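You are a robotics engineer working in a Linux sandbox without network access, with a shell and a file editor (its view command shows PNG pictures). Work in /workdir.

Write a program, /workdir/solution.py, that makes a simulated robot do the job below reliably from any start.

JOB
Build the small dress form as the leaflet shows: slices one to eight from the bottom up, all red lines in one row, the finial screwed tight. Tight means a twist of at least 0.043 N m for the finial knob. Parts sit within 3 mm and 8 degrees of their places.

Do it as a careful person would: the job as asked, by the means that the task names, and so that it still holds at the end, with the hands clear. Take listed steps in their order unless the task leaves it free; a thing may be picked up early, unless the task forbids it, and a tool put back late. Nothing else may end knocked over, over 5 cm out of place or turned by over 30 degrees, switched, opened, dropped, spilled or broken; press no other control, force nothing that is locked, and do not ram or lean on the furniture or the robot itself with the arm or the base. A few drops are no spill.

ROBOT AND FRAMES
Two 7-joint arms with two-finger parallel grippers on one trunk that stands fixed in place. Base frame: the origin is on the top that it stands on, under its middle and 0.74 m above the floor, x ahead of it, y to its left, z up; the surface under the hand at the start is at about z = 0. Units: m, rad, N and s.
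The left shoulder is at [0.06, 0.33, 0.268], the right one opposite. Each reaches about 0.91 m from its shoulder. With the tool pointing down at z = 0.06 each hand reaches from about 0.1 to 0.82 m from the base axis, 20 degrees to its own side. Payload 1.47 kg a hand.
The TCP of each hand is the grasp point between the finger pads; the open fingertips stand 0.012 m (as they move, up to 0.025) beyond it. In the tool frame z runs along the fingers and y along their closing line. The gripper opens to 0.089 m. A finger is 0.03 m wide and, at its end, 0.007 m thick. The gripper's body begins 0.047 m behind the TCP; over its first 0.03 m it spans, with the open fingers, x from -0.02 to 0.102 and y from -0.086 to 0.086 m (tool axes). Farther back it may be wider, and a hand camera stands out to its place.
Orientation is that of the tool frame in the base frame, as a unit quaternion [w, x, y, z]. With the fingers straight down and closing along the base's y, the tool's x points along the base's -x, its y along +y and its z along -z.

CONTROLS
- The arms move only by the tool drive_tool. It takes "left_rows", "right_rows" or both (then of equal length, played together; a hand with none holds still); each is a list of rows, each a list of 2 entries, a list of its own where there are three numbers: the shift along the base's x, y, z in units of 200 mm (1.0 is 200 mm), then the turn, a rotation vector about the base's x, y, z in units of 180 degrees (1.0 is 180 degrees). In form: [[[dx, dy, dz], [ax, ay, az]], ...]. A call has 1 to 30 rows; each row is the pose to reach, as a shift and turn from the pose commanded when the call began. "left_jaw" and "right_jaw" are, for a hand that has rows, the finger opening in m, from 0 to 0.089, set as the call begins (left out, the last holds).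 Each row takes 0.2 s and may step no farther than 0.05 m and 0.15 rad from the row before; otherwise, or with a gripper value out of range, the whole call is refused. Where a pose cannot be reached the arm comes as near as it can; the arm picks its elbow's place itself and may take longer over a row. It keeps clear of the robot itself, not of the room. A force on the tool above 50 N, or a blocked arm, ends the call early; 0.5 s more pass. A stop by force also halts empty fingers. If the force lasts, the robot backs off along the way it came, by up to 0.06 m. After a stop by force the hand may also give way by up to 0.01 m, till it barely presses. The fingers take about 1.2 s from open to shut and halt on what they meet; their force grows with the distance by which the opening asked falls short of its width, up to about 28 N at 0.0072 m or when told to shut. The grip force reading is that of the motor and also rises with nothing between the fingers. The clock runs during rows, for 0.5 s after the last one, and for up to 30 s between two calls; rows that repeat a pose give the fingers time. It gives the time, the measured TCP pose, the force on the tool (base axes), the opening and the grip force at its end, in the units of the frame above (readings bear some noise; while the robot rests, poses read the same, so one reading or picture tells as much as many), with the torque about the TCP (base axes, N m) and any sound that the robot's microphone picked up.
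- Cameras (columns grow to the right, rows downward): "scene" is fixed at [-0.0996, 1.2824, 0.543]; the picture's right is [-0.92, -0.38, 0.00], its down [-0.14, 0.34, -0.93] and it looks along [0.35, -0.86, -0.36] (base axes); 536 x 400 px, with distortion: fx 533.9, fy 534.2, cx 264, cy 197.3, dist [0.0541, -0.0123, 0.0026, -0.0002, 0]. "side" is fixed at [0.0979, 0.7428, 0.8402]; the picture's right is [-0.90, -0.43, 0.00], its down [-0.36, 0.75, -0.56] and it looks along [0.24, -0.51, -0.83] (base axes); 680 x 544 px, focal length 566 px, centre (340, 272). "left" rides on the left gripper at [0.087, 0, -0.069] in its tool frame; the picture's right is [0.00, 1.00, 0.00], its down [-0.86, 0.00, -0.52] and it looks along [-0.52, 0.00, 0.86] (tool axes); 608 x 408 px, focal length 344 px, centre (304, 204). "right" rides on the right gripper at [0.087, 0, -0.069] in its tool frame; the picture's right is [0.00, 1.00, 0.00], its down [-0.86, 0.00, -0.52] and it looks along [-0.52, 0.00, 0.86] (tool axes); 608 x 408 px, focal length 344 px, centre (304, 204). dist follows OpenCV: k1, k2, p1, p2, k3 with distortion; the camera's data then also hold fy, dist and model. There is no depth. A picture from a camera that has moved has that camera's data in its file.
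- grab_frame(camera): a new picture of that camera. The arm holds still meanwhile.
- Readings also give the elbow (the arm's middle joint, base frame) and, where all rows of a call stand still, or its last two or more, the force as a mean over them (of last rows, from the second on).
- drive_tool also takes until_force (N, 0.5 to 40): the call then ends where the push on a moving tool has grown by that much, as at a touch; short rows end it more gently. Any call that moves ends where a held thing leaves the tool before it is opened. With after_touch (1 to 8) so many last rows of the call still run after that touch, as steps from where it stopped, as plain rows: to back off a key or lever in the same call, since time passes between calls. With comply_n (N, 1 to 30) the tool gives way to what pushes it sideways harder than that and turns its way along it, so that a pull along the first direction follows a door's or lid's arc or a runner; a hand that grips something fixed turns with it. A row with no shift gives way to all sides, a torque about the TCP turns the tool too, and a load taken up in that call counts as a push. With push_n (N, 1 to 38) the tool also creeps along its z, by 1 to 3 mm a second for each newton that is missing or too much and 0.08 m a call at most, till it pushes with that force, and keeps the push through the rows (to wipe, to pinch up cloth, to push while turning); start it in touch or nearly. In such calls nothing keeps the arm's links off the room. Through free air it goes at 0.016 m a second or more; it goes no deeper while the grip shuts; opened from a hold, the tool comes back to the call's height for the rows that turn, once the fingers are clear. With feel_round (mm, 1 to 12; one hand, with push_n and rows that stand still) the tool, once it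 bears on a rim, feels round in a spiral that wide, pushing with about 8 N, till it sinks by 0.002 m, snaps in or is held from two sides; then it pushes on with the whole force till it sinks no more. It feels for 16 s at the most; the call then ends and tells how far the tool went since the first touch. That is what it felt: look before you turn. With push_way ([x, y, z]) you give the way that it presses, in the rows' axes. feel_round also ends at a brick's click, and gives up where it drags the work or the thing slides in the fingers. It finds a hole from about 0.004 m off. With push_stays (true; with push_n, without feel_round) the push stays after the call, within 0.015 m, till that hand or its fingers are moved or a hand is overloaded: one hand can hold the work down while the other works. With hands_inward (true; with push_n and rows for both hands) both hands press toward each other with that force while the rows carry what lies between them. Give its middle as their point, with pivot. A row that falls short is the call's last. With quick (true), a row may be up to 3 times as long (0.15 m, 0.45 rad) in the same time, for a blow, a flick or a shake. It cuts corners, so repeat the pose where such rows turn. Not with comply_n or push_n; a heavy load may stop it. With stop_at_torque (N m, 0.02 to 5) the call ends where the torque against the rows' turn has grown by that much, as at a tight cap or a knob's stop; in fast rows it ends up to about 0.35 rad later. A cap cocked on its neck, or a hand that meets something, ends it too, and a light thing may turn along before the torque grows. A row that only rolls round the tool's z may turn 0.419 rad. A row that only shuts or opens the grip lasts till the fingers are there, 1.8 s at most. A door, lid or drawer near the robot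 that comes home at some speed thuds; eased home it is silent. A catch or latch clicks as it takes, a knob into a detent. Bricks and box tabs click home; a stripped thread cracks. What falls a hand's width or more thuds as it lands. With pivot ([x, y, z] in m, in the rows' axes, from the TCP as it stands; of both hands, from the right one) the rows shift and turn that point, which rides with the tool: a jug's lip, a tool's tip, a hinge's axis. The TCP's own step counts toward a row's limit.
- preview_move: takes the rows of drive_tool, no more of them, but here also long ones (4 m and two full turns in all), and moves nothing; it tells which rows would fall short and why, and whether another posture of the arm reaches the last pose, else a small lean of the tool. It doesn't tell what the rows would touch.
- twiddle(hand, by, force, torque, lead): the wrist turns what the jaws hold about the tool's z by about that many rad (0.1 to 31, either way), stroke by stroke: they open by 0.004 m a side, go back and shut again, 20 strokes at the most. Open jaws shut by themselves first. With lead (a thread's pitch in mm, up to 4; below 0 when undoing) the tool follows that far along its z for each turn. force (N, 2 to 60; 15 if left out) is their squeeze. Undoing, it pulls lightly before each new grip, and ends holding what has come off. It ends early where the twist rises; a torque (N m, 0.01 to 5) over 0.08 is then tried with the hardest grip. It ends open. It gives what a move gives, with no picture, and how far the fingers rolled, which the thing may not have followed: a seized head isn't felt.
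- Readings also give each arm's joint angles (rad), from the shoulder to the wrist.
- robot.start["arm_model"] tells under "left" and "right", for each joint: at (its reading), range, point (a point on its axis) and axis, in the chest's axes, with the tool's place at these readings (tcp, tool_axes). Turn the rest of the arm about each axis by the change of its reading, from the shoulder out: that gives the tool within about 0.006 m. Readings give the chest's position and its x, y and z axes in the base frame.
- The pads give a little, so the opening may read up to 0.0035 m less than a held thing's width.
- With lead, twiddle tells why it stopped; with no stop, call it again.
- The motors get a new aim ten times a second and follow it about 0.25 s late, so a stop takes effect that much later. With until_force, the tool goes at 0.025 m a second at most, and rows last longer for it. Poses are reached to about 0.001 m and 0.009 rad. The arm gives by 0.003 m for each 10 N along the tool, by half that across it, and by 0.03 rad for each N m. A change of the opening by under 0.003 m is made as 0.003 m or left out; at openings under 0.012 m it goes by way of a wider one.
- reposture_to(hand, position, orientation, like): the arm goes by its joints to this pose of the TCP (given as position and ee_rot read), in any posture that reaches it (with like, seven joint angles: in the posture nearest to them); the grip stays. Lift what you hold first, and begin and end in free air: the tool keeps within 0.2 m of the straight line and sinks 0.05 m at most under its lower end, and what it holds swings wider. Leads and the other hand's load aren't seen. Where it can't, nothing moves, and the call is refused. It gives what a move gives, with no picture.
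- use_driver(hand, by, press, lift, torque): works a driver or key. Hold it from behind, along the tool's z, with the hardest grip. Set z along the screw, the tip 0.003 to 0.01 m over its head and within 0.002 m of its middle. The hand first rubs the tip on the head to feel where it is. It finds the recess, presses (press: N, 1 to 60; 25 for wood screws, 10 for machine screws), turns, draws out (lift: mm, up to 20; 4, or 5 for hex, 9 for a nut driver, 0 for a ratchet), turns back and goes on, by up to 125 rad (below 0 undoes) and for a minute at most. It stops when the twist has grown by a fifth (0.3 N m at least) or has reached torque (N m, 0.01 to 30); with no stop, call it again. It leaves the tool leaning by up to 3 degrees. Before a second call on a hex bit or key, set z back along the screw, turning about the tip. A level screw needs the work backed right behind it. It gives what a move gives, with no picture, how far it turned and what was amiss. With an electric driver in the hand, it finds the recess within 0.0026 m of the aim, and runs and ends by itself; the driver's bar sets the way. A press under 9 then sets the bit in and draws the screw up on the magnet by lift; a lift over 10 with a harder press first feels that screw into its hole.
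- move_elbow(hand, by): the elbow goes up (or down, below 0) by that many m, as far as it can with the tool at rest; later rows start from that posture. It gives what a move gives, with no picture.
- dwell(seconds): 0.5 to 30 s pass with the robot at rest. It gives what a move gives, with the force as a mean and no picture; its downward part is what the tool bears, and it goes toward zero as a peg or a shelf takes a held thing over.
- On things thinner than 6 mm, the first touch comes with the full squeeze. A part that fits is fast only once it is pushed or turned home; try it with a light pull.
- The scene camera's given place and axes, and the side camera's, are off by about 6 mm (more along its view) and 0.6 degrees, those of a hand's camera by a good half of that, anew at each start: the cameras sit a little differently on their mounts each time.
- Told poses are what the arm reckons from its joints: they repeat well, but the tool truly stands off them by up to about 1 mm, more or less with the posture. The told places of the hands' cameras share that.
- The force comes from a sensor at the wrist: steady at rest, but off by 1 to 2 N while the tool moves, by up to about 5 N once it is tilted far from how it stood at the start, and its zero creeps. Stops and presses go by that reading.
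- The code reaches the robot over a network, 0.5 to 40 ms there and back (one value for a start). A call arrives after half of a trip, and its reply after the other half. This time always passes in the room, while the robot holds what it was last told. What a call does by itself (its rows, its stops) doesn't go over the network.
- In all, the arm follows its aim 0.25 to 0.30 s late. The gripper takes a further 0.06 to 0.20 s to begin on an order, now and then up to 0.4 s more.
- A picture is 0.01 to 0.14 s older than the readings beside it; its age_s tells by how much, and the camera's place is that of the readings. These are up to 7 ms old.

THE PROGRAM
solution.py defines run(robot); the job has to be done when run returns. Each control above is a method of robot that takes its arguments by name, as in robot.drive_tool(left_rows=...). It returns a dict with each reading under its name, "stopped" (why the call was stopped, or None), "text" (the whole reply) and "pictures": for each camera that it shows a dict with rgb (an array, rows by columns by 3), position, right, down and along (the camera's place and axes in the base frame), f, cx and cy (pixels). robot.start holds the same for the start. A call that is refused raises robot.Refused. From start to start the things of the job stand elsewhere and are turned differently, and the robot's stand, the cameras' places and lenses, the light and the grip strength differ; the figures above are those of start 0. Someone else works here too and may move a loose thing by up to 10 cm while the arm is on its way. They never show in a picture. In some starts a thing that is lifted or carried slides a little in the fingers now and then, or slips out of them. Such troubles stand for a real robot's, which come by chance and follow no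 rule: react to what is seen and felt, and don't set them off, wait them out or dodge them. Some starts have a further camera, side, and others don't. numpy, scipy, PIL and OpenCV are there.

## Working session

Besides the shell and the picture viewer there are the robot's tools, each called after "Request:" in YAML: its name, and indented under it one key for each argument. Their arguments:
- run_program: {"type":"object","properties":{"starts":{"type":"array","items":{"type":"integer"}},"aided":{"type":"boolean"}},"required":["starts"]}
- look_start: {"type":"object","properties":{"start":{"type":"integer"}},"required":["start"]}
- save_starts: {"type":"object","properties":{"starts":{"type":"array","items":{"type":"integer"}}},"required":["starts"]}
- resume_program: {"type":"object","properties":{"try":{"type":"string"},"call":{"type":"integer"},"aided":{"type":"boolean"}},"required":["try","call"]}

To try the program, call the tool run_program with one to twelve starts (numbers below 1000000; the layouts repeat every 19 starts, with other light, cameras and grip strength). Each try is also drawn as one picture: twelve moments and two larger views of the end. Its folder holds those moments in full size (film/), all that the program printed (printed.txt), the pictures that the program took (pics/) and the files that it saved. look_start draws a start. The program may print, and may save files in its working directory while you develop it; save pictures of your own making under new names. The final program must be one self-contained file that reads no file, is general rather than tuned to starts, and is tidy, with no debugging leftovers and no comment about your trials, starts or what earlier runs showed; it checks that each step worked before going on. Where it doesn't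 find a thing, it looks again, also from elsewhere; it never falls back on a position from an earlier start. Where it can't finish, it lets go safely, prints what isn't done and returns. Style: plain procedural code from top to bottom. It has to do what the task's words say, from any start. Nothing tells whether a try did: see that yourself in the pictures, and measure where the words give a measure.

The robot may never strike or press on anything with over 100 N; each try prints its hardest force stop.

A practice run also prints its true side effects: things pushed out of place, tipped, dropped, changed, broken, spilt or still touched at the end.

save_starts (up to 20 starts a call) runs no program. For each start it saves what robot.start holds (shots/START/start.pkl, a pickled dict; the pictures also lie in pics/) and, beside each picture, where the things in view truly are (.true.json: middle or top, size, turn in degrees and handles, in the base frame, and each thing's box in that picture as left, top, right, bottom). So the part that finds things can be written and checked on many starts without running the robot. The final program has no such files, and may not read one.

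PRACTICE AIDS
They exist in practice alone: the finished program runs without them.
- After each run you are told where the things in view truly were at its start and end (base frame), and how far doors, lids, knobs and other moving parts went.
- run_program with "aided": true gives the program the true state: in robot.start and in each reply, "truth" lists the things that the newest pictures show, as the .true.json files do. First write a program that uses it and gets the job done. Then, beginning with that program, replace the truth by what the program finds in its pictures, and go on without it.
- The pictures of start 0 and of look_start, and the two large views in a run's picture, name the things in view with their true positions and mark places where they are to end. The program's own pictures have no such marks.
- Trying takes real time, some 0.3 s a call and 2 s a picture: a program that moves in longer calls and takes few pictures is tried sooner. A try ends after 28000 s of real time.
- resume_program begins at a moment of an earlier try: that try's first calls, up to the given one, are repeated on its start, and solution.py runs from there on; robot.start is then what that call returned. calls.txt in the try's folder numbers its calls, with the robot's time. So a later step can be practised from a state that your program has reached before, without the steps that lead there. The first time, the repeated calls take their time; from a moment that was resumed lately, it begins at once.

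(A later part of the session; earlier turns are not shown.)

View /workdir/v/a.png

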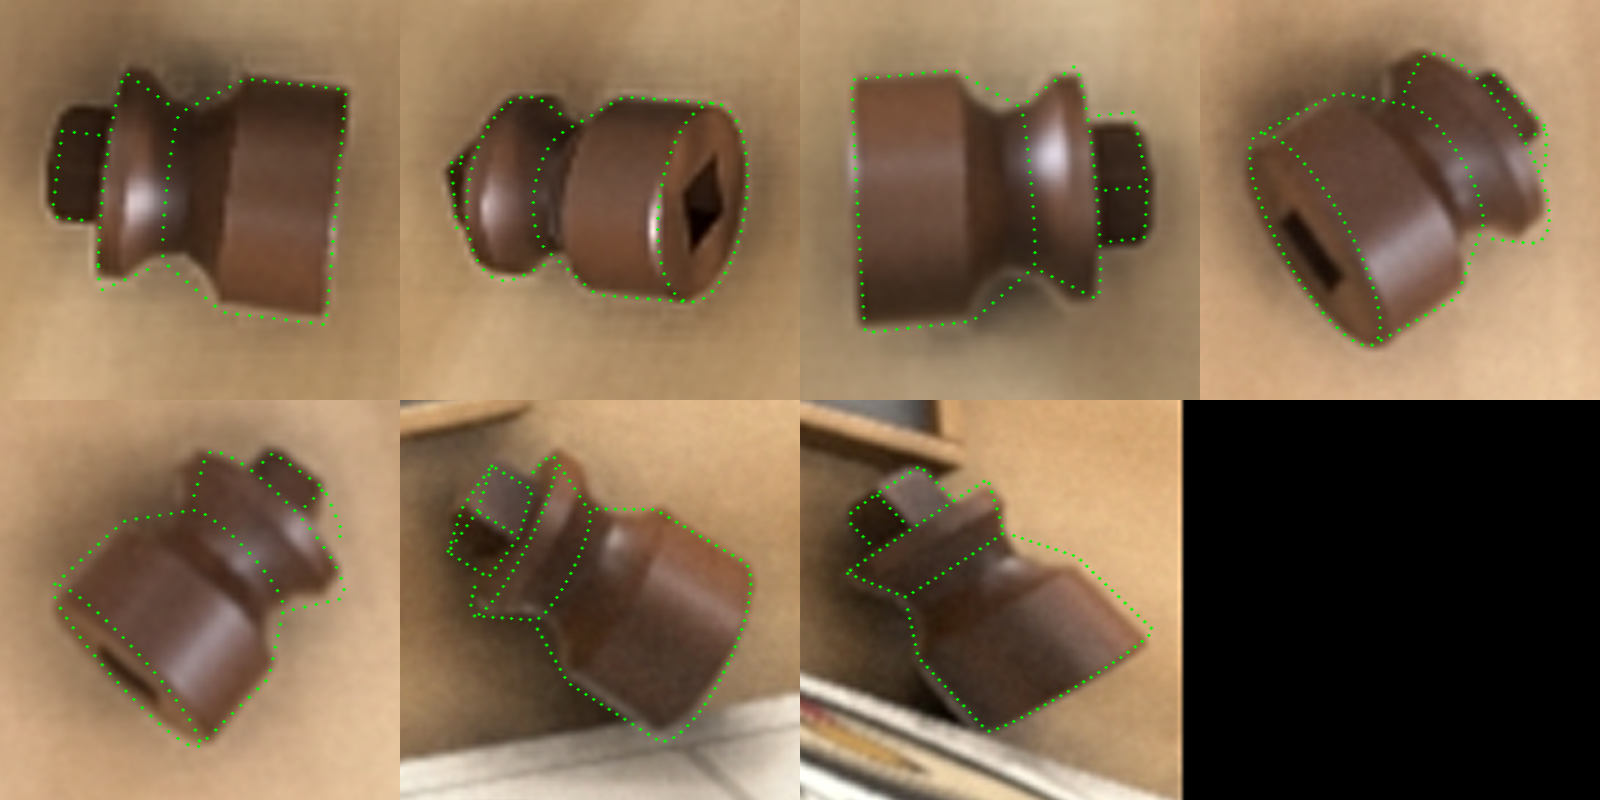

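```bash
cd /workdir && ls -la && wc -l src/*.py && cat mk.py && cat src/a_head.py src/b_geom.py src/c_kin.py
```

```text
total 21140
drwxr-xr-x  9 agent agent     4096 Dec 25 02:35 .
drwxr-xr-x 22 root  root      4096 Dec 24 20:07 ..
-rw-r--r--  1 agent agent    32053 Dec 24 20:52 ba.pkl
-rw-r--r--  1 agent agent    30852 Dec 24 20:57 ba2.pkl
-rw-r--r--  1 agent agent     2462 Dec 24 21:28 dev.py
-rw-r--r--  1 agent agent 21234751 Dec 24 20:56 dig.pkl
-rw-r--r--  1 agent agent     1724 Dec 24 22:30 ex10.py
-rw-r--r--  1 agent agent     3313 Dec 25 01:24 ex11.py
-rw-r--r--  1 agent agent     1120 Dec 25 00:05 ex12.py
-rw-r--r--  1 agent agent      640 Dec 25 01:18 ex13.py
-rw-r--r--  1 agent agent     1884 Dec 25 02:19 ex14.py
-rw-r--r--  1 agent agent     7576 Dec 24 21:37 ex6.py
-rw-r--r--  1 agent agent     1477 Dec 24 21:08 ex7.py
-rw-r--r--  1 agent agent     3830 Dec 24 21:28 ex8.py
-rw-r--r--  1 agent agent     2379 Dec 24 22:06 ex9.py
-rw-r--r--  1 agent agent     2402 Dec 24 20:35 feas.py
-rw-r--r--  1 agent agent     2436 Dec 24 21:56 feas2.py
-rw-r--r--  1 agent agent     1990 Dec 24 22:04 feas3.py
-rw-r--r--  1 agent agent     7565 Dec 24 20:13 lay.txt
-rw-r--r--  1 agent agent      452 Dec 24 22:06 mk.py
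-rw-r--r--  1 agent agent      524 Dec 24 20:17 mos.py
drwxr-xr-x  5 agent agent     4096 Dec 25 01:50 old
drwxr-xr-x  2 agent agent     4096 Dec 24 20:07 pics
-rw-r--r--  1 agent agent      659 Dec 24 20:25 rect.py
drwxr-xr-x 72 agent agent     4096 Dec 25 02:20 runs
drwxr-xr-x 21 agent agent     4096 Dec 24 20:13 shots
-rw-r--r--  1 agent agent      678 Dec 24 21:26 show.py
-rw-r--r--  1 agent agent    79865 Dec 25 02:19 solution.py
drwxr-xr-x  2 agent agent     4096 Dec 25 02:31 src
-rw-r--r--  1 agent agent     9520 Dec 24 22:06 st8.pkl
drwxr-xr-x  3 agent agent     4096 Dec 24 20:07 start0
-rw-r--r--  1 agent agent      959 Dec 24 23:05 t10.py
-rw-r--r--  1 agent agent      429 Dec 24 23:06 t11.py
-rw-r--r--  1 agent agent      834 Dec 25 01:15 t12.py
-rw-r--r--  1 agent agent      912 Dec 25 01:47 t13.py
-rw-r--r--  1 agent agent     1223 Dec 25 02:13 t14.py
-rw-r--r--  1 agent agent     1197 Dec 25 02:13 t15.py
-rw-r--r--  1 agent agent     1079 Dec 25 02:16 t16.py
-rw-r--r--  1 agent agent      889 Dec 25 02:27 t17.py
-rw-r--r--  1 agent agent     1710 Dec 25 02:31 t18.py
-rw-r--r--  1 agent agent     1453 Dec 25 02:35 t19.py
-rw-r--r--  1 agent agent     1469 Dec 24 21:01 t2.py
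-rw-r--r--  1 agent agent     1776 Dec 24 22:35 t3.py
-rw-r--r--  1 agent agent     1597 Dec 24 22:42 t4.py
-rw-r--r--  1 agent agent      952 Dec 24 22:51 t5.py
-rw-r--r--  1 agent agent     1528 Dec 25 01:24 t6.py
-rw-r--r--  1 agent agent     1363 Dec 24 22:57 t7.py
-rw-r--r--  1 agent agent     1609 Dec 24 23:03 t8.py
-rw-r--r--  1 agent agent      304 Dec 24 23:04 t9.py
-rw-r--r--  1 agent agent    51216 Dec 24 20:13 truth0.pkl
drwxr-xr-x  2 agent agent     4096 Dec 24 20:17 v
-rw-r--r--  1 agent agent      499 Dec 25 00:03 yaws.py
   17 src/a_head.py
   56 src/b_geom.py
  154 src/c_kin.py
  154 src/d_move.py
  148 src/e_parts.py
  243 src/f_fit.py
  135 src/g_find.py
   64 src/g_tumbled.py
  111 src/h_survey.py
   76 src/i_setup.py
  168 src/j_grasp.py
  154 src/k_build.py
  125 src/l_screw.py
   22 src/m_run.py
   43 src/z_dbg.py
 1670 total
import sys,glob,base64,zlib
s=''.join(open(f).read() for f in sorted(glob.glob('/workdir/src/[a-y]_*.py')))
if len(sys.argv)>1:
    s+=open('/workdir/src/z_dbg.py').read()
    if len(sys.argv)>2: s+='\nimport base64,zlib\nSTATE=pickle.loads(zlib.decompress(base64.b64decode(%r)))\n'%base64.b64encode(zlib.compress(open(sys.argv[2],'rb').read()))
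    s+=open(sys.argv[1]).read()
open('/workdir/solution.py','w').write(s)
compile(s,'solution.py','exec')
"""Builds the small dress form: stem, plate, slices one to eight, neck block and finial on the foot.

Each hand camera is calibrated on the spot. Parts are found in a survey and measured by fitting their
outlines to close pictures: before the grasp, in the fingers, and on the form. Units: m, rad, N.
"""
import cv2
import numpy as np
from scipy.spatial.distance import cdist
from scipy.spatial.transform import Rotation

HANDS = ("left", "right")
UP = np.array([0.0, 0.0, 1.0])
OPEN = 0.089
TRAY = 0.006    # height of a tray's floor
WALL = 0.675    # how far the wall may stand to the right of the work
TWIST = 0.07    # N m; the finial is tight from 0.043 on


# ---------------------------------------------------------------- poses (4 x 4 matrices)

def shift(x, y, z):
    T = np.eye(4)
    T[:3, 3] = x, y, z
    return T


def turn(x, y, z):
    T = np.eye(4)
    T[:3, :3] = Rotation.from_rotvec([x, y, z]).as_matrix()
    return T


def inverse(T):
    return np.linalg.inv(T)


def apply(T, points):
    return np.asarray(points) @ T[:3, :3].T + T[:3, 3]


def rotvec(T):
    return Rotation.from_matrix(T[..., :3, :3]).as_rotvec()


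def wrap(angle, period=2 * np.pi):
    return (angle + period / 2) % period - period / 2


def unit(v):
    return v / np.maximum(np.linalg.norm(v, axis=-1, keepdims=True), 1e-12)


def upright(x, y, z, yaw):
    return shift(x, y, z) @ turn(0, 0, yaw)


def pointing_down(x, y, z, yaw, lean=0.0):
    """A tool pose. Its camera looks along yaw; lean tips the tool about the fingers' closing line."""
    return upright(x, y, z, yaw) @ turn(0, np.pi + lean, 0)


def yaw_of(T):
    return np.arctan2(-T[0, 1], T[1, 1])


def tilt_of(T):
    return np.arccos(np.clip(T[2, 2], -1, 1))


def fingertip(width):
    """How far the fingertips stand beyond the TCP: the fingers ride on 55 mm links."""
    return np.sqrt(0.055 ** 2 - (width / 2 - 0.009) ** 2) - 0.030


# ---------------------------------------------------------------- arm model and clearances

def ball_row(a, b, radius):
    a, b = np.asarray(a, float), np.asarray(b, float)
    count = int(np.ceil(np.linalg.norm(b - a) / max(0.9 * radius, 0.015))) + 1
    return np.column_stack([np.linspace(a, b, count), np.full(count, radius)])


def pedestal_balls():
    """The robot's own camera stand between the arms."""
    return np.vstack([ball_row([0, 0, 0.005], [0, 0, 0.04], 0.052),
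                      ball_row([-0.065, 0.014, 0.095], [0.064, 0.014, 0.095], 0.017),
                      ball_row([-0.065, -0.014, 0.095], [0.064, -0.014, 0.095], 0.017),
                      ball_row([0.005, 0, 0.11], [-0.24, 0, 0.9], 0.02)])


def build_arm(start, hand):
    """The arm's joints, and balls (link, x, y, z, radius) that cover it in its reference posture."""
    model = start["arm_model"][hand]
    axis = unit(np.array(model["axis"]))
    point = np.array(model["point"]) + start["chest position"]
    tool = shift(*np.add(model["tcp"], start["chest position"]))
    tool[:3, :3] = Rotation.from_matrix(np.array(model["tool_axes"]).T).as_matrix()
    shoulder, elbow, wrist = point[1], point[3], point[4]
    upper = unit(point[2] - shoulder)
    fore = axis[4] * np.sign(axis[4] @ (wrist - elbow))
    side2, side4, side6 = axis[1::2] * axis[0, 2]
    rods = [(0, shoulder - 0.24 * UP, shoulder - 0.11 * UP, 0.05),
            (1, shoulder - 0.07 * UP, shoulder, 0.052),
            (1, shoulder, shoulder + 0.07 * side2, 0.052),
            (2, shoulder + 0.075 * side2, shoulder + 0.075 * side2 + 0.1 * upper, 0.048),
            (2, shoulder + 0.075 * side2 + 0.1 * upper, shoulder + 0.15 * upper, 0.048),
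            (3, shoulder + 0.2 * upper, elbow, 0.05),
            (3, elbow, elbow - 0.06 * side4, 0.048),
            (4, elbow - 0.06 * side4, wrist - 0.25 * fore - 0.05 * side4, 0.046),
            (4, wrist - 0.25 * fore - 0.05 * side4, wrist - 0.19 * fore, 0.046),
            (5, wrist - 0.15 * fore, wrist + 0.055 * side6, 0.042),
            (6, wrist, apply(tool, [0, 0, -0.26]), 0.044)]
    for a, b, radius in [([0, 0, -0.22], [0, 0, -0.12], 0.046),
                         ([0, -0.025, -0.09], [0, 0.025, -0.09], 0.04),
                         ([0, -0.064, -0.06], [0, 0.064, -0.06], 0.025),
                         ([-0.047, -0.01, -0.11], [-0.047, 0.01, -0.11], 0.028),
                         ([0.04, 0, -0.12], [0.08, 0, -0.095], 0.013),
                         ([0.093, 0, -0.082], [0.093, 0, -0.082], 0.023),
                         ([0, -0.045, -0.02], [0, 0.045, -0.02], 0.02),
                         ([0, -0.04, 0.005], [0, 0.04, 0.005], 0.02),
                         ([0, -0.025, 0.022], [0, 0.025, 0.022], 0.026),
                         ([-0.025, 0, 0.022], [0.025, 0, 0.022], 0.026)]:
        rods.append((7, apply(tool, a), apply(tool, b), radius))
    balls = np.array([[link, *ball] for link, a, b, radius in rods for ball in ball_row(a, b, radius)])
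    return {"axis": axis, "point": point, "tool": tool, "at": np.array(model["at"]),
            "range": np.array(model["range"]), "link": balls[:, 0].astype(int), "balls": balls[:, 1:],
            "tip": (balls[:, 0] == 7) & (apply(inverse(tool), balls[:, 1:4])[:, 2] > -0.03)}


def link_frames(arm, Q):
    """For each row of joint angles, the motion of links 0 to 7 from the reference posture."""
    frames = [np.tile(np.eye(4), (len(Q), 1, 1))]
    for axis, point, angle in zip(arm["axis"], arm["point"], (Q - arm["at"]).T):
        K = np.cross(np.eye(3), axis)
        step = frames[0].copy()
        step[:, :3, :3] += np.sin(angle)[:, None, None] * K + (1 - np.cos(angle))[:, None, None] * (K @ K)
        step[:, :3, 3] = point - step[:, :3, :3] @ point
        frames.append(frames[-1] @ step)
    return np.stack(frames, 1)


def tool_poses(arm, Q):
    return link_frames(arm, np.atleast_2d(Q))[:, 7] @ arm["tool"]


def ball_centres(arm, Q):
    frames = link_frames(arm, np.atleast_2d(Q))[:, arm["link"]]
    return (frames[..., :3, :3] @ arm["balls"][:, :3, None])[..., 0] + frames[..., :3, 3]


def elbow_up(arm, goals, swivel):
    """Rough joint angles for tool poses that point down, with joint 3 at swivel."""
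    away = goals[:, :3, 3] - 0.25 * goals[:, :3, 2] - arm["point"][0]
    bearing = np.arctan2(away[:, 1], away[:, 0])
    Q = np.tile([0, -0.4, 0, 2.3, 0, 1.1, 0], (len(goals), 1))
    Q[:, 2] = swivel
    Q[:, 0] = bearing * arm["axis"][0, 2] - Q[:, 2]
    Q[:, 6] = (bearing - np.arctan2(-goals[:, 0, 1], goals[:, 1, 1]) + np.pi) * arm["axis"][0, 2]
    return Q


def solve_joints(arm, goals, Q):
    """Joint angles for tool poses, found from the angles Q with joint 3 held; and which of them are valid."""
    for _ in range(25):
        frames = link_frames(arm, Q)
        now = frames[:, 7] @ arm["tool"]
        error = np.hstack([(goals - now)[:, :3, 3], 0.2 * rotvec(goals @ inverse(now))])
        if np.abs(error).max() < 1e-4:
            break
        axes = (frames[:, :7, :3, :3] @ arm["axis"][..., None])[..., 0]
        points = (frames[:, :7, :3, :3] @ arm["point"][..., None])[..., 0] + frames[:, :7, :3, 3]
        J = np.concatenate([np.cross(axes, now[:, None, :3, 3] - points), 0.2 * axes], 2)
        J[:, 2] = 0
        step = (J @ np.linalg.solve(J.transpose(0, 2, 1) @ J + 1e-5 * np.eye(6), error[..., None]))[..., 0]
        Q = Q + step / np.maximum(1, np.abs(step).max(1) / 0.4)[:, None]
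    Q = np.where(np.arange(7) % 2, Q, wrap(Q))
    inside = (Q > arm["range"][:, 0] + [0.1, 0.06, 0.1, 0.06, 0.1, 0.06, 0.3]) \
        & (Q < arm["range"][:, 1] - [0.1, 0.06, 0.1, 0.06, 0.1, 0.06, 0.3])
    return Q, inside.all(1) & (np.linalg.norm(error, axis=1) < 0.001)


def ball_gaps(centres, radii, others):
    """For each posture, the least distance between its balls and fixed balls (x, y, z, radius)."""
    distance = cdist(centres.reshape(-1, 3), others[:, :3]) - others[:, 3]
    return (distance.min(1, initial=1.0).reshape(centres.shape[:2]) - radii).min(1)


def form_balls(job):
    if job["form"] is None:
        return np.zeros((0, 4))
    base = job["form"][:3, 3] * [1, 1, 0]
    return ball_row(base, base + max(SEATS[job["top"]] - 0.005, 0) * UP, 0.05)


def clearances(job, hand, Q, near=None):
    """For each posture, how far the arm stays from itself, from each thing of the room and from the form.

    At work near the "table" or the "form", the fingers and their load are left out and the hand may come close.
    """
    arm, room, other = job["arm"][hand], job["room"], job["arm"][other_hand(hand)]
    keep = ~arm["tip"] if near else slice(None)
    centres, radii, link = ball_centres(arm, Q)[:, keep], arm["balls"][keep, 3], arm["link"][keep]
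    inner, outer = link <= 2, link >= 5
    apart = np.linalg.norm(centres[:, inner, None] - centres[:, None, outer], axis=3)
    own = (apart - radii[inner, None] - radii[outer]).min((1, 2))
    centres, radii, link = centres[:, link > 1], radii[link > 1], link[link > 1]
    robot = np.column_stack([ball_centres(other, joints(job, other_hand(hand)))[0], other["balls"][:, 3]])
    x, y, z = centres.transpose(2, 0, 1)
    ahead, aside = room["leaflet"] - x, y - room["middle"]
    leaflet = np.maximum.reduce([0.81 * ahead + 0.59 * z, ahead, np.abs(aside) - 0.27])
    cloth = np.maximum(0.45 - aside, z - 0.13)
    shelf = np.maximum(ahead - 0.11, 0.635 - z)
    walls = np.array([aside + WALL, ahead + 0.21, leaflet, cloth, shelf, z - (0.005 if near else 0.04)])
    links = link < (7 if near == "form" else 8)
    return np.column_stack([own - 0.008, *(walls - radii).min(2),
                            ball_gaps(centres, radii, robot[~other["tip"]] if near == "form" else robot) - 0.015,
                            ball_gaps(centres, radii, pedestal_balls()),
                            ball_gaps(centres[:, links], radii[links], form_balls(job))])


def other_hand(hand):
    return HANDS[1 - HANDS.index(hand)]


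def joints(job, hand):
    return np.array(job["now"][hand + "_joint angles"])
```

```bash
cd /workdir && cat src/d_move.py src/e_parts.py
```

```text
# ---------------------------------------------------------------- moving

def call(job, control, **arguments):
    reply = getattr(job["robot"], control)(**arguments)
    job["now"].update(reply)
    return reply


def tool_pose(job, hand):
    T = shift(*job["now"][hand + "_position"])
    T[:3, :3] = Rotation.from_quat(np.roll(job["now"][hand + "_ee_rot"], -1)).as_matrix()
    return T


def jaw_of(job, hand):
    return job["now"][hand + "_grip_width"]


def drive(job, hand, rows, **options):
    """Plays rows of (shift, rotation vector), both taken from where the hand is now."""
    rows = [[(np.asarray(move) / 0.2).tolist(), (np.asarray(spin) / np.pi).tolist()] for move, spin in rows]
    return call(job, "drive_tool", **{hand + "_rows": rows}, **options)


def rows_to(job, hand, goal, stride):
    here = tool_pose(job, hand)
    move, spin = (goal - here)[:3, 3], rotvec(goal @ inverse(here))
    count = int(np.clip(np.ceil(max(np.linalg.norm(move) / stride, np.linalg.norm(spin) / 0.13)), 1, 30))
    return [(move * part, spin * part) for part in np.arange(1, count + 1) / count]


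def glide(job, hand, goal, stride=0.025, **options):
    """A short straight move. True if the hand arrived."""
    reply = drive(job, hand, rows_to(job, hand, goal, stride), **options)
    return not reply["stopped"] and np.linalg.norm((goal - tool_pose(job, hand))[:3, 3]) < 0.004


def set_jaw(job, hand, width):
    drive(job, hand, [(np.zeros(3), np.zeros(3))], **{hand + "_jaw": float(np.clip(width, 0, OPEN))})


def stroke_postures(job, hand, strokes, Q, near):
    """Follows each stroke (a few tool poses in a line) from rough angles Q.

    Gives the joint angles at its start and its clearance, which is negative where the arm can't make the stroke.
    """
    path, valid = [], True
    for goals in strokes.swapaxes(0, 1):
        Q, reached = solve_joints(job["arm"][hand], goals, Q)
        path, valid = path + [Q], valid & reached
    valid &= np.abs(np.diff(path, axis=0)).max((0, 2), initial=0) < 1.2
    gaps = np.full(len(Q), -1.0)
    if valid.any():
        gaps[valid] = np.min([clearances(job, hand, Q[valid], near) for Q in path], (0, 2))
    return path[0], gaps


def postures(job, hand, strokes, near=None):
    """For each stroke of a tool that points down, the best joint angles at its start and its clearance."""
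    strokes = np.array(strokes)
    best, gaps = np.zeros((len(strokes), 7)), np.full(len(strokes), -1.0)
    for swivel in (0, 0.45, -0.45, 0.9, -0.9, 1.3, -1.3):
        todo = np.flatnonzero(gaps < 0.02)
        if len(todo) == 0:
            break
        Q, gap = stroke_postures(job, hand, strokes[todo], elbow_up(job["arm"][hand], strokes[todo, 0], swivel), near)
        better = gap > gaps[todo] + 0.003
        best[todo[better]], gaps[todo[better]] = Q[better], gap[better]
    return best, gaps


def is_free(job, hand, a, b, at_a=0.02, at_b=0.02):
    """Whether the straight joint move from a to b keeps clear; at its ends it may come as close as they say."""
    span = np.abs(a - b).max()
    part = np.linspace(0, 1, int(span / 0.05) + 2)[:, None]
    wanted = np.minimum(0.02, np.minimum(at_a + 0.01 * span * part, at_b + 0.01 * span * (1 - part)))
    Q = a + part * (b - a)
    return all(np.all(clearances(job, hand, Q[k::4]) >= wanted[k::4]) for k in range(min(4, len(Q))))


def waypoints(job, hand, start, end):
    """Clear postures between two: these with the tool drawn back or lifted, and others picked by chance."""
    arm, rng = job["arm"][hand], np.random.default_rng(0)
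    ends = tool_poses(arm, np.array([start, end]))
    goals = [shift(0, 0, up) @ T @ shift(0, 0, -back) for T in ends for up in (0, 0.05, 0.1, 0.16) for back in (0, 0.06)]
    eased, valid = solve_joints(arm, np.array(goals), np.repeat([start, end], 8, axis=0))
    centres = np.vstack([start, end, (start + end) / 2, eased[valid]])
    vias = centres[rng.integers(0, len(centres), 900)] + rng.normal(size=(900, 7)) * [0.4, 0.3, 0.3, 0.3, 0.2, 0.3, 0.6]
    vias = np.vstack([centres, np.clip(vias, arm["range"][:, 0] + 0.1, arm["range"][:, 1] - 0.1)])
    vias = vias[tool_poses(arm, vias)[:, 2, 2] < max(-0.8, ends[:, 2, 2].max() + 0.1)]
    return vias[clearances(job, hand, vias).min(1) > 0.024]


def route(job, hand, start, end):
    """Postures that lead from start to end by straight joint moves, or None."""
    need = np.minimum(0.02, clearances(job, hand, np.array([start, end])) - 0.003)
    if is_free(job, hand, start, end, *need):
        return [end]
    vias, weight = waypoints(job, hand, start, end), np.array([1, 1.5, 1, 1.5, 1, 1, 0.2])
    length = [np.linalg.norm((vias - q) * weight, axis=1) for q in (start, end)]
    for via in vias[np.argsort(length[0] + length[1])[:40]]:
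        if is_free(job, hand, start, via, at_a=need[0]) and is_free(job, hand, via, end, at_b=need[1]):
            return [via, end]
    firsts = [via for via in vias[np.argsort(length[0])[:40]] if is_free(job, hand, start, via, at_a=need[0])]
    lasts = [via for via in vias[np.argsort(length[1])[:40]] if is_free(job, hand, via, end, at_b=need[1])]
    pairs = sorted(((a, b) for a in firsts for b in lasts), key=lambda p: np.linalg.norm((p[0] - p[1]) * weight))
    for a, b in pairs[::max(1, len(pairs) // 80)]:
        if is_free(job, hand, a, b):
            return [a, b, end]
    return None


def first_reachable(job, hand, Q, merit, valid):
    """Of the few best valid postures, the index of the first that a route leads to; or None."""
    ranked = [k for k in np.argsort(-merit) if valid[k]]
    return next((k for k in ranked[:4] if route(job, hand, joints(job, hand), Q[k])), None)


def travel(job, hand, goal, posture=None):
    """A long move through free air. True if the hand arrived."""
    if posture is None:
        (posture,), (gap,) = postures(job, hand, [[goal]])
        if gap < 0.002:
            return False
    path = route(job, hand, joints(job, hand), posture)
    if path is None:
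        return False
    for Q, T in zip(path, [*tool_poses(job["arm"][hand], np.array(path))[:-1], goal]):
        quaternion = np.roll(Rotation.from_matrix(T[:3, :3]).as_quat(), 1)
        try:
            reply = call(job, "reposture_to", hand=hand, position=T[:3, 3].tolist(),
                         orientation=quaternion.tolist(), like=Q.tolist())
        except job["robot"].Refused:
            return False
        if reply["stopped"]:
            return False
    return np.linalg.norm((goal - tool_pose(job, hand))[:3, 3]) < 0.004


def park(job, hand):
    """Takes the arm out of the other's way."""
    side = 1 if hand == "left" else -1
    for x, y, z in ((0.36, 0.42, 0.28), (0.3, 0.36, 0.3), (0.4, 0.32, 0.3)):
        goal = pointing_down(x, np.clip(job["room"]["middle"] + side * y, -0.55, 0.58), z, np.pi)
        if np.linalg.norm((goal - tool_pose(job, hand))[:3, 3]) < 0.01 or travel(job, hand, goal):
            return True
    return False


def look(job, hand):
    picture = call(job, "grab_frame", camera=hand)["pictures"][hand]
    tool = told_camera(picture) @ inverse(job["told mount"][hand])
    return make_view(picture, tool, job["mount"][hand], jaw_of(job, hand))


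# ---------------------------------------------------------------- the parts (sizes in mm)
# A part's frame: origin under its middle, z up, the red line toward -y, the thick peg toward -x.

SLICES = [f"slice {number}" for number in range(1, 9)]
ORDER = ["foot", "stem", "plate", *SLICES, "neck block", "finial"]
LINED = ["foot", "plate", *SLICES]
SECTIONS = np.array([(40.0, 25.0, 27.0), (41.6, 25.8, 29.8), (38.1, 24.6, 27.3), (30.9, 21.5, 20.5),
                     (28.4, 21.2, 19.1), (33.0, 26.6, 20.5), (37.0, 31.9, 22.3), (42.8, 23.8, 22.6)])
BULGES = np.array([(1.3, 0.9, 1.2), (1.1, 1.0, 0.8), (1.1, 0.4, 0.1), (-0.1, -0.3, 0.0),
                   (0.8, -0.7, 0.3), (0.1, -0.1, 0.4), (0.7, 0.8, 1.1)])
SHOULDER = [(0, 42.8, 23.8, 22.6), (4, 44.6, 22.4, 22.0), (8, 45.2, 20.3, 21.1), (12, 42.3, 17.8, 19.5),
            (15, 36.6, 16.6, 17.8), (18, 30.9, 14.9, 15.8)]
RED_WIDTHS = [10.4, 10.0, 8.3, 7.1, 7.5, 9.4, 10.0, 11.0]
RED = np.array([0.75, -1.25, 0.5], np.float32)
BRASS = np.array([0.3, 0.8, -0.6], np.float32)
DARK = np.array([-0.4, -0.4, -0.2], np.float32)
DIGITS = """
...---.. ..-++-.. .-###+.. ..-###-. .------. ........ .+####+. ...--...
..-+#-.. .-####+. .+#+##-. ..-###-. .+####-. ..-++-.. .+++##+. .-####-.
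.-###-.. .+#+-##. .++--#+. ..+#+#-. .+#+--.. .-####-. ....+#+. .+#++#+.
..-+#-.. .##--##. ....+#+. ..#++#-. .+#--... .+#--#+. ...-##-. .+#--#+.
...+#-.. .-+.-#+. ...-##-. .-#-+#-. .+####-. .+#-.--. ...-#+.. .+#-+#+.
...+#-.. ....+#-. ...-##-. .+#.+#-. .+#++#+. .##---.. ...+#-.. .-####-.
...+#-.. ...-#+.. ....+#+. .++.+#-. .--.-#+. .#####-. ..-##... .+#++#-.
...+#-.. ..-##-.. .++.-#+. .#+-+#+. ....-#+. .##++#+. ..-#+... .+#--#+.
...+#-.. ..+#-... .##.-#+. -######. .++.-#+. .##--#+. ..+#-... .+#.-#+.
...+#-.. .-##-... .+#+##-. .---+#+. .##--#+. .##--#+. ..##-... .+#--#+.
...+#-.. .+####+. .-+##+.. ....+#-. .+####-. .+#++#+. .-##.... .-####-.
...++-.. .++++++. ........ .....-.. ..++++.. .-####-. ..--.... ..+++-..
""".split()


def oval(z, half_length, front, back, power=2.27, count=64):
    angle = (np.arange(count) + 0.5) * 2 * np.pi / count
    x, y = np.cos(angle), np.sin(angle)
    radius = (np.abs(x) ** power + np.abs(y) ** power) ** (-1 / power)
    return np.column_stack([half_length * radius * x, np.where(y < 0, front, back) * radius * y, np.full(count, z)])


def turned(profile, x=0.0, count=32):
    return np.array([oval(z, r, r, r, 2, count) + [x, 0, 0] for z, r in profile])


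def square_peg(bottom, top, half):
    return np.array([[(x, y, z) for x, y in ((half, half), (-half, half), (-half, -half), (half, -half))]
                     for z in (bottom, top)])


def round_pegs(z):
    return [turned([(z, r), (z + 6.6, r)], x, 16) for x, r in ((-12, 4.55), (12, 3.25))]


def solid(pieces, rise, period, red=(), red_width=0.0, holes=(), mark=None, faces=()):
    """A model made of convex pieces from the bottom up, each a pile of rings.

    The next part sits higher by rise. The part looks the same after a turn by period. A red line runs along the
    (y, z) points of red, and holes are rings in the underside. By its mark it is known when it stands upright,
    by the marks on its faces when it has tumbled.
    """
    vertices, built = np.zeros((0, 3)), []
    for rings in pieces:
        index = len(vertices) + np.arange(rings.size // 3).reshape(rings.shape[:2])
        ahead = np.roll(rings, -1, 1)
        sides = unit(np.cross(ahead[1:] - rings[:-1], rings[1:] - ahead[:-1]))
        lid = np.broadcast_to(UP, sides[:1].shape)
        edges = np.stack([np.vstack([index, index[:-1]]), np.vstack([np.roll(index, -1, 1), index[1:]])], 2)
        normals = np.stack([np.vstack([-lid, sides, sides]), np.vstack([sides, lid, np.roll(sides, 1, 1)])], 2)
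        sharp = normals.prod(2).sum(2) < 0.62
        built.append({"index": index.ravel(), "edges": edges[sharp], "normals": normals[sharp],
                      "red": np.zeros(sharp.sum(), bool), "base": rings[0, 0, 2] / 1000})
        vertices = np.vstack([vertices, rings.reshape(-1, 3)])
    lines = [(np.vstack([ring, ring[0]]), np.tile(-UP, (len(ring), 1)), False) for ring in holes]
    for side in (1, -1) if len(red) else ():
        path = np.column_stack([np.full(len(red), side * red_width / 2), red])
        lines.append((path[::side], unit(np.cross([1, 0, 0], np.diff(path, axis=0)))[::side], True))
    body = built[0]
    for path, outward, is_red in lines:
        index = len(vertices) + np.arange(len(path))
        body["edges"] = np.vstack([body["edges"], np.column_stack([index[:-1], index[1:]])])
        body["normals"] = np.vstack([body["normals"], np.stack([outward, outward], 1)])
        body["red"] = np.append(body["red"], np.full(len(outward), is_red))
        vertices = np.vstack([vertices, path])
    return {"vertices": vertices / 1000, "pieces": built, "rise": rise / 1000, "period": period, "mark": mark,
            "faces": faces, "body": pieces[0].reshape(-1, 3) / 1000, "radius": np.hypot(*vertices[:, :2].T).max() / 1000}


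def marking(x, y, z, ink, colour, anchor=(0, 0, 0)):
    """A pattern on a part: how much of the colour lies at which points. Its anchor shows as a small spot."""
    return {"points": np.stack(np.broadcast_arrays(x, y, z), -1).reshape(-1, 3) / 1000, "colour": colour,
            "ink": unit((ink - np.mean(ink)).ravel()), "anchor": np.array(anchor) / 1000}


def digit(k, x, y):
    ink = np.pad([[".-+#".index(c) / 3 for c in row] for row in DIGITS[k::8]], 1)
    across, along = np.meshgrid(np.arange(-4.5, 5), np.arange(6.5, -7, -1))
    return marking(x + across, y + along, 18, cv2.GaussianBlur(ink, (0, 0), 0.5), DARK, (x, y, 18))


def red_line(near, far):
    """A red line on a part's top, between two (y, z) points."""
    x, part = np.meshgrid(np.arange(-6.0, 7), np.linspace(0, 1, 10))
    return marking(x, *(a + (b - a) * part for a, b in zip(near, far)), np.exp(-(x / 1.6) ** 2), RED)


def dots(places, radii, z, height, colour):
    """Holes or peg tops at these x, each sampled on two circles inside it and on two round it."""
    x, ring, angle = np.meshgrid(places, np.arange(4), np.arange(12) * np.pi / 6, indexing="ij")
    radius = np.array(radii)[:, :, None]
    return marking(x + radius * np.cos(angle), radius * np.sin(angle), z + height * (ring < 2), 1.0 * (ring < 2),
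                   colour, (places[0], 0, z + height))


def slice_rings(k):
    if k == 7:
        return SHOULDER
    return [(18 * u, *((1 - u) * SECTIONS[k] + u * SECTIONS[k + 1] + 4 * u * (1 - u) * BULGES[k]))
            for u in np.linspace(0, 1, 5)]


def slice_body(k):
    return np.array([oval(*ring) for ring in slice_rings(k)])


def slice_model(k):
    pegs, mark = (round_pegs(18), digit(k, 0, -13)) if k < 7 else ([square_peg(18, 24.4, 4.0)], digit(k, 19, 0))
    red = [(-front, z) for z, _, front, _ in slice_rings(k)[:5 if k < 7 else 4]]
    holes = [oval(0, r, r, r, 2, 16) + [x, 0, 0] for x, r in ((-12, 5.2), (12, 3.9))]
    under = dots((-12, 12), [(2, 4, 6.5, 9), (1.4, 2.8, 5.1, 7.5)], 0, 0, DARK)
    return solid([slice_body(k), *pegs], 18, 2 * np.pi, red, RED_WIDTHS[k], holes, mark, (mark, under))


MODELS = {
    "foot": solid([turned([(0, 55.3), (5.9, 55.3), (8.8, 52.3), (18, 12)], count=72), square_peg(18, 27.5, 5.1)],
                  18, 2 * np.pi, [(-52, 9.2), (-24, 13.2), (-17, 16.4)], 2.8, mark=red_line((-24, 13.2), (-48, 9.8))),
    "stem": solid([turned([(0, 14), (12.6, 14), (20.4, 9)]), turned([(20.4, 9), (27.6, 13.1)]),
                   square_peg(28, 34.3, 5.1)], 28, np.pi / 2),
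    "plate": solid([np.array([oval(z, *SECTIONS[0]) for z in (0, 12)]), *round_pegs(12)], 12, 2 * np.pi,
                   [(-25.3, 0), (-25.3, 12.3), (-11, 12.3)], 2.1, square_peg(0, 1, 5.6)[:1], red_line((-12, 12.3), (-22, 12.3)),
                   (dots((-12, 12), [(1.5, 3, 11, 15), (1, 2, 10, 14)], 12, 6.6, -DARK), dots((0,), [(2, 4, 9, 12)], 0, 0, DARK))),
    **{name: slice_model(k) for k, name in enumerate(SLICES)},
    "neck block": solid([turned([(0, 12.8), (14.9, 12.6)]), turned([(16, 2.8), (23.5, 2.6)], count=16)], 16, 0,
                        mark=dots((0,), [(0.7, 1.6, 7.5, 10)], 15, 7, BRASS)),
    "finial": solid([turned([(0, 8.9), (4, 9.7), (8, 10.5), (12, 10.9), (15, 10.5), (18, 9.1), (20, 5.2), (21, 2)])],
                    21, 0, holes=turned([(0, 3.0)], count=16)),
    "torso": solid([slice_body(k) + [0, 0, 57.5 + 18 * k] for k in range(2, 8)], 202, 2 * np.pi)}
SEATS = dict(zip(ORDER, np.cumsum([0] + [MODELS[name]["rise"] for name in ORDER])))
```

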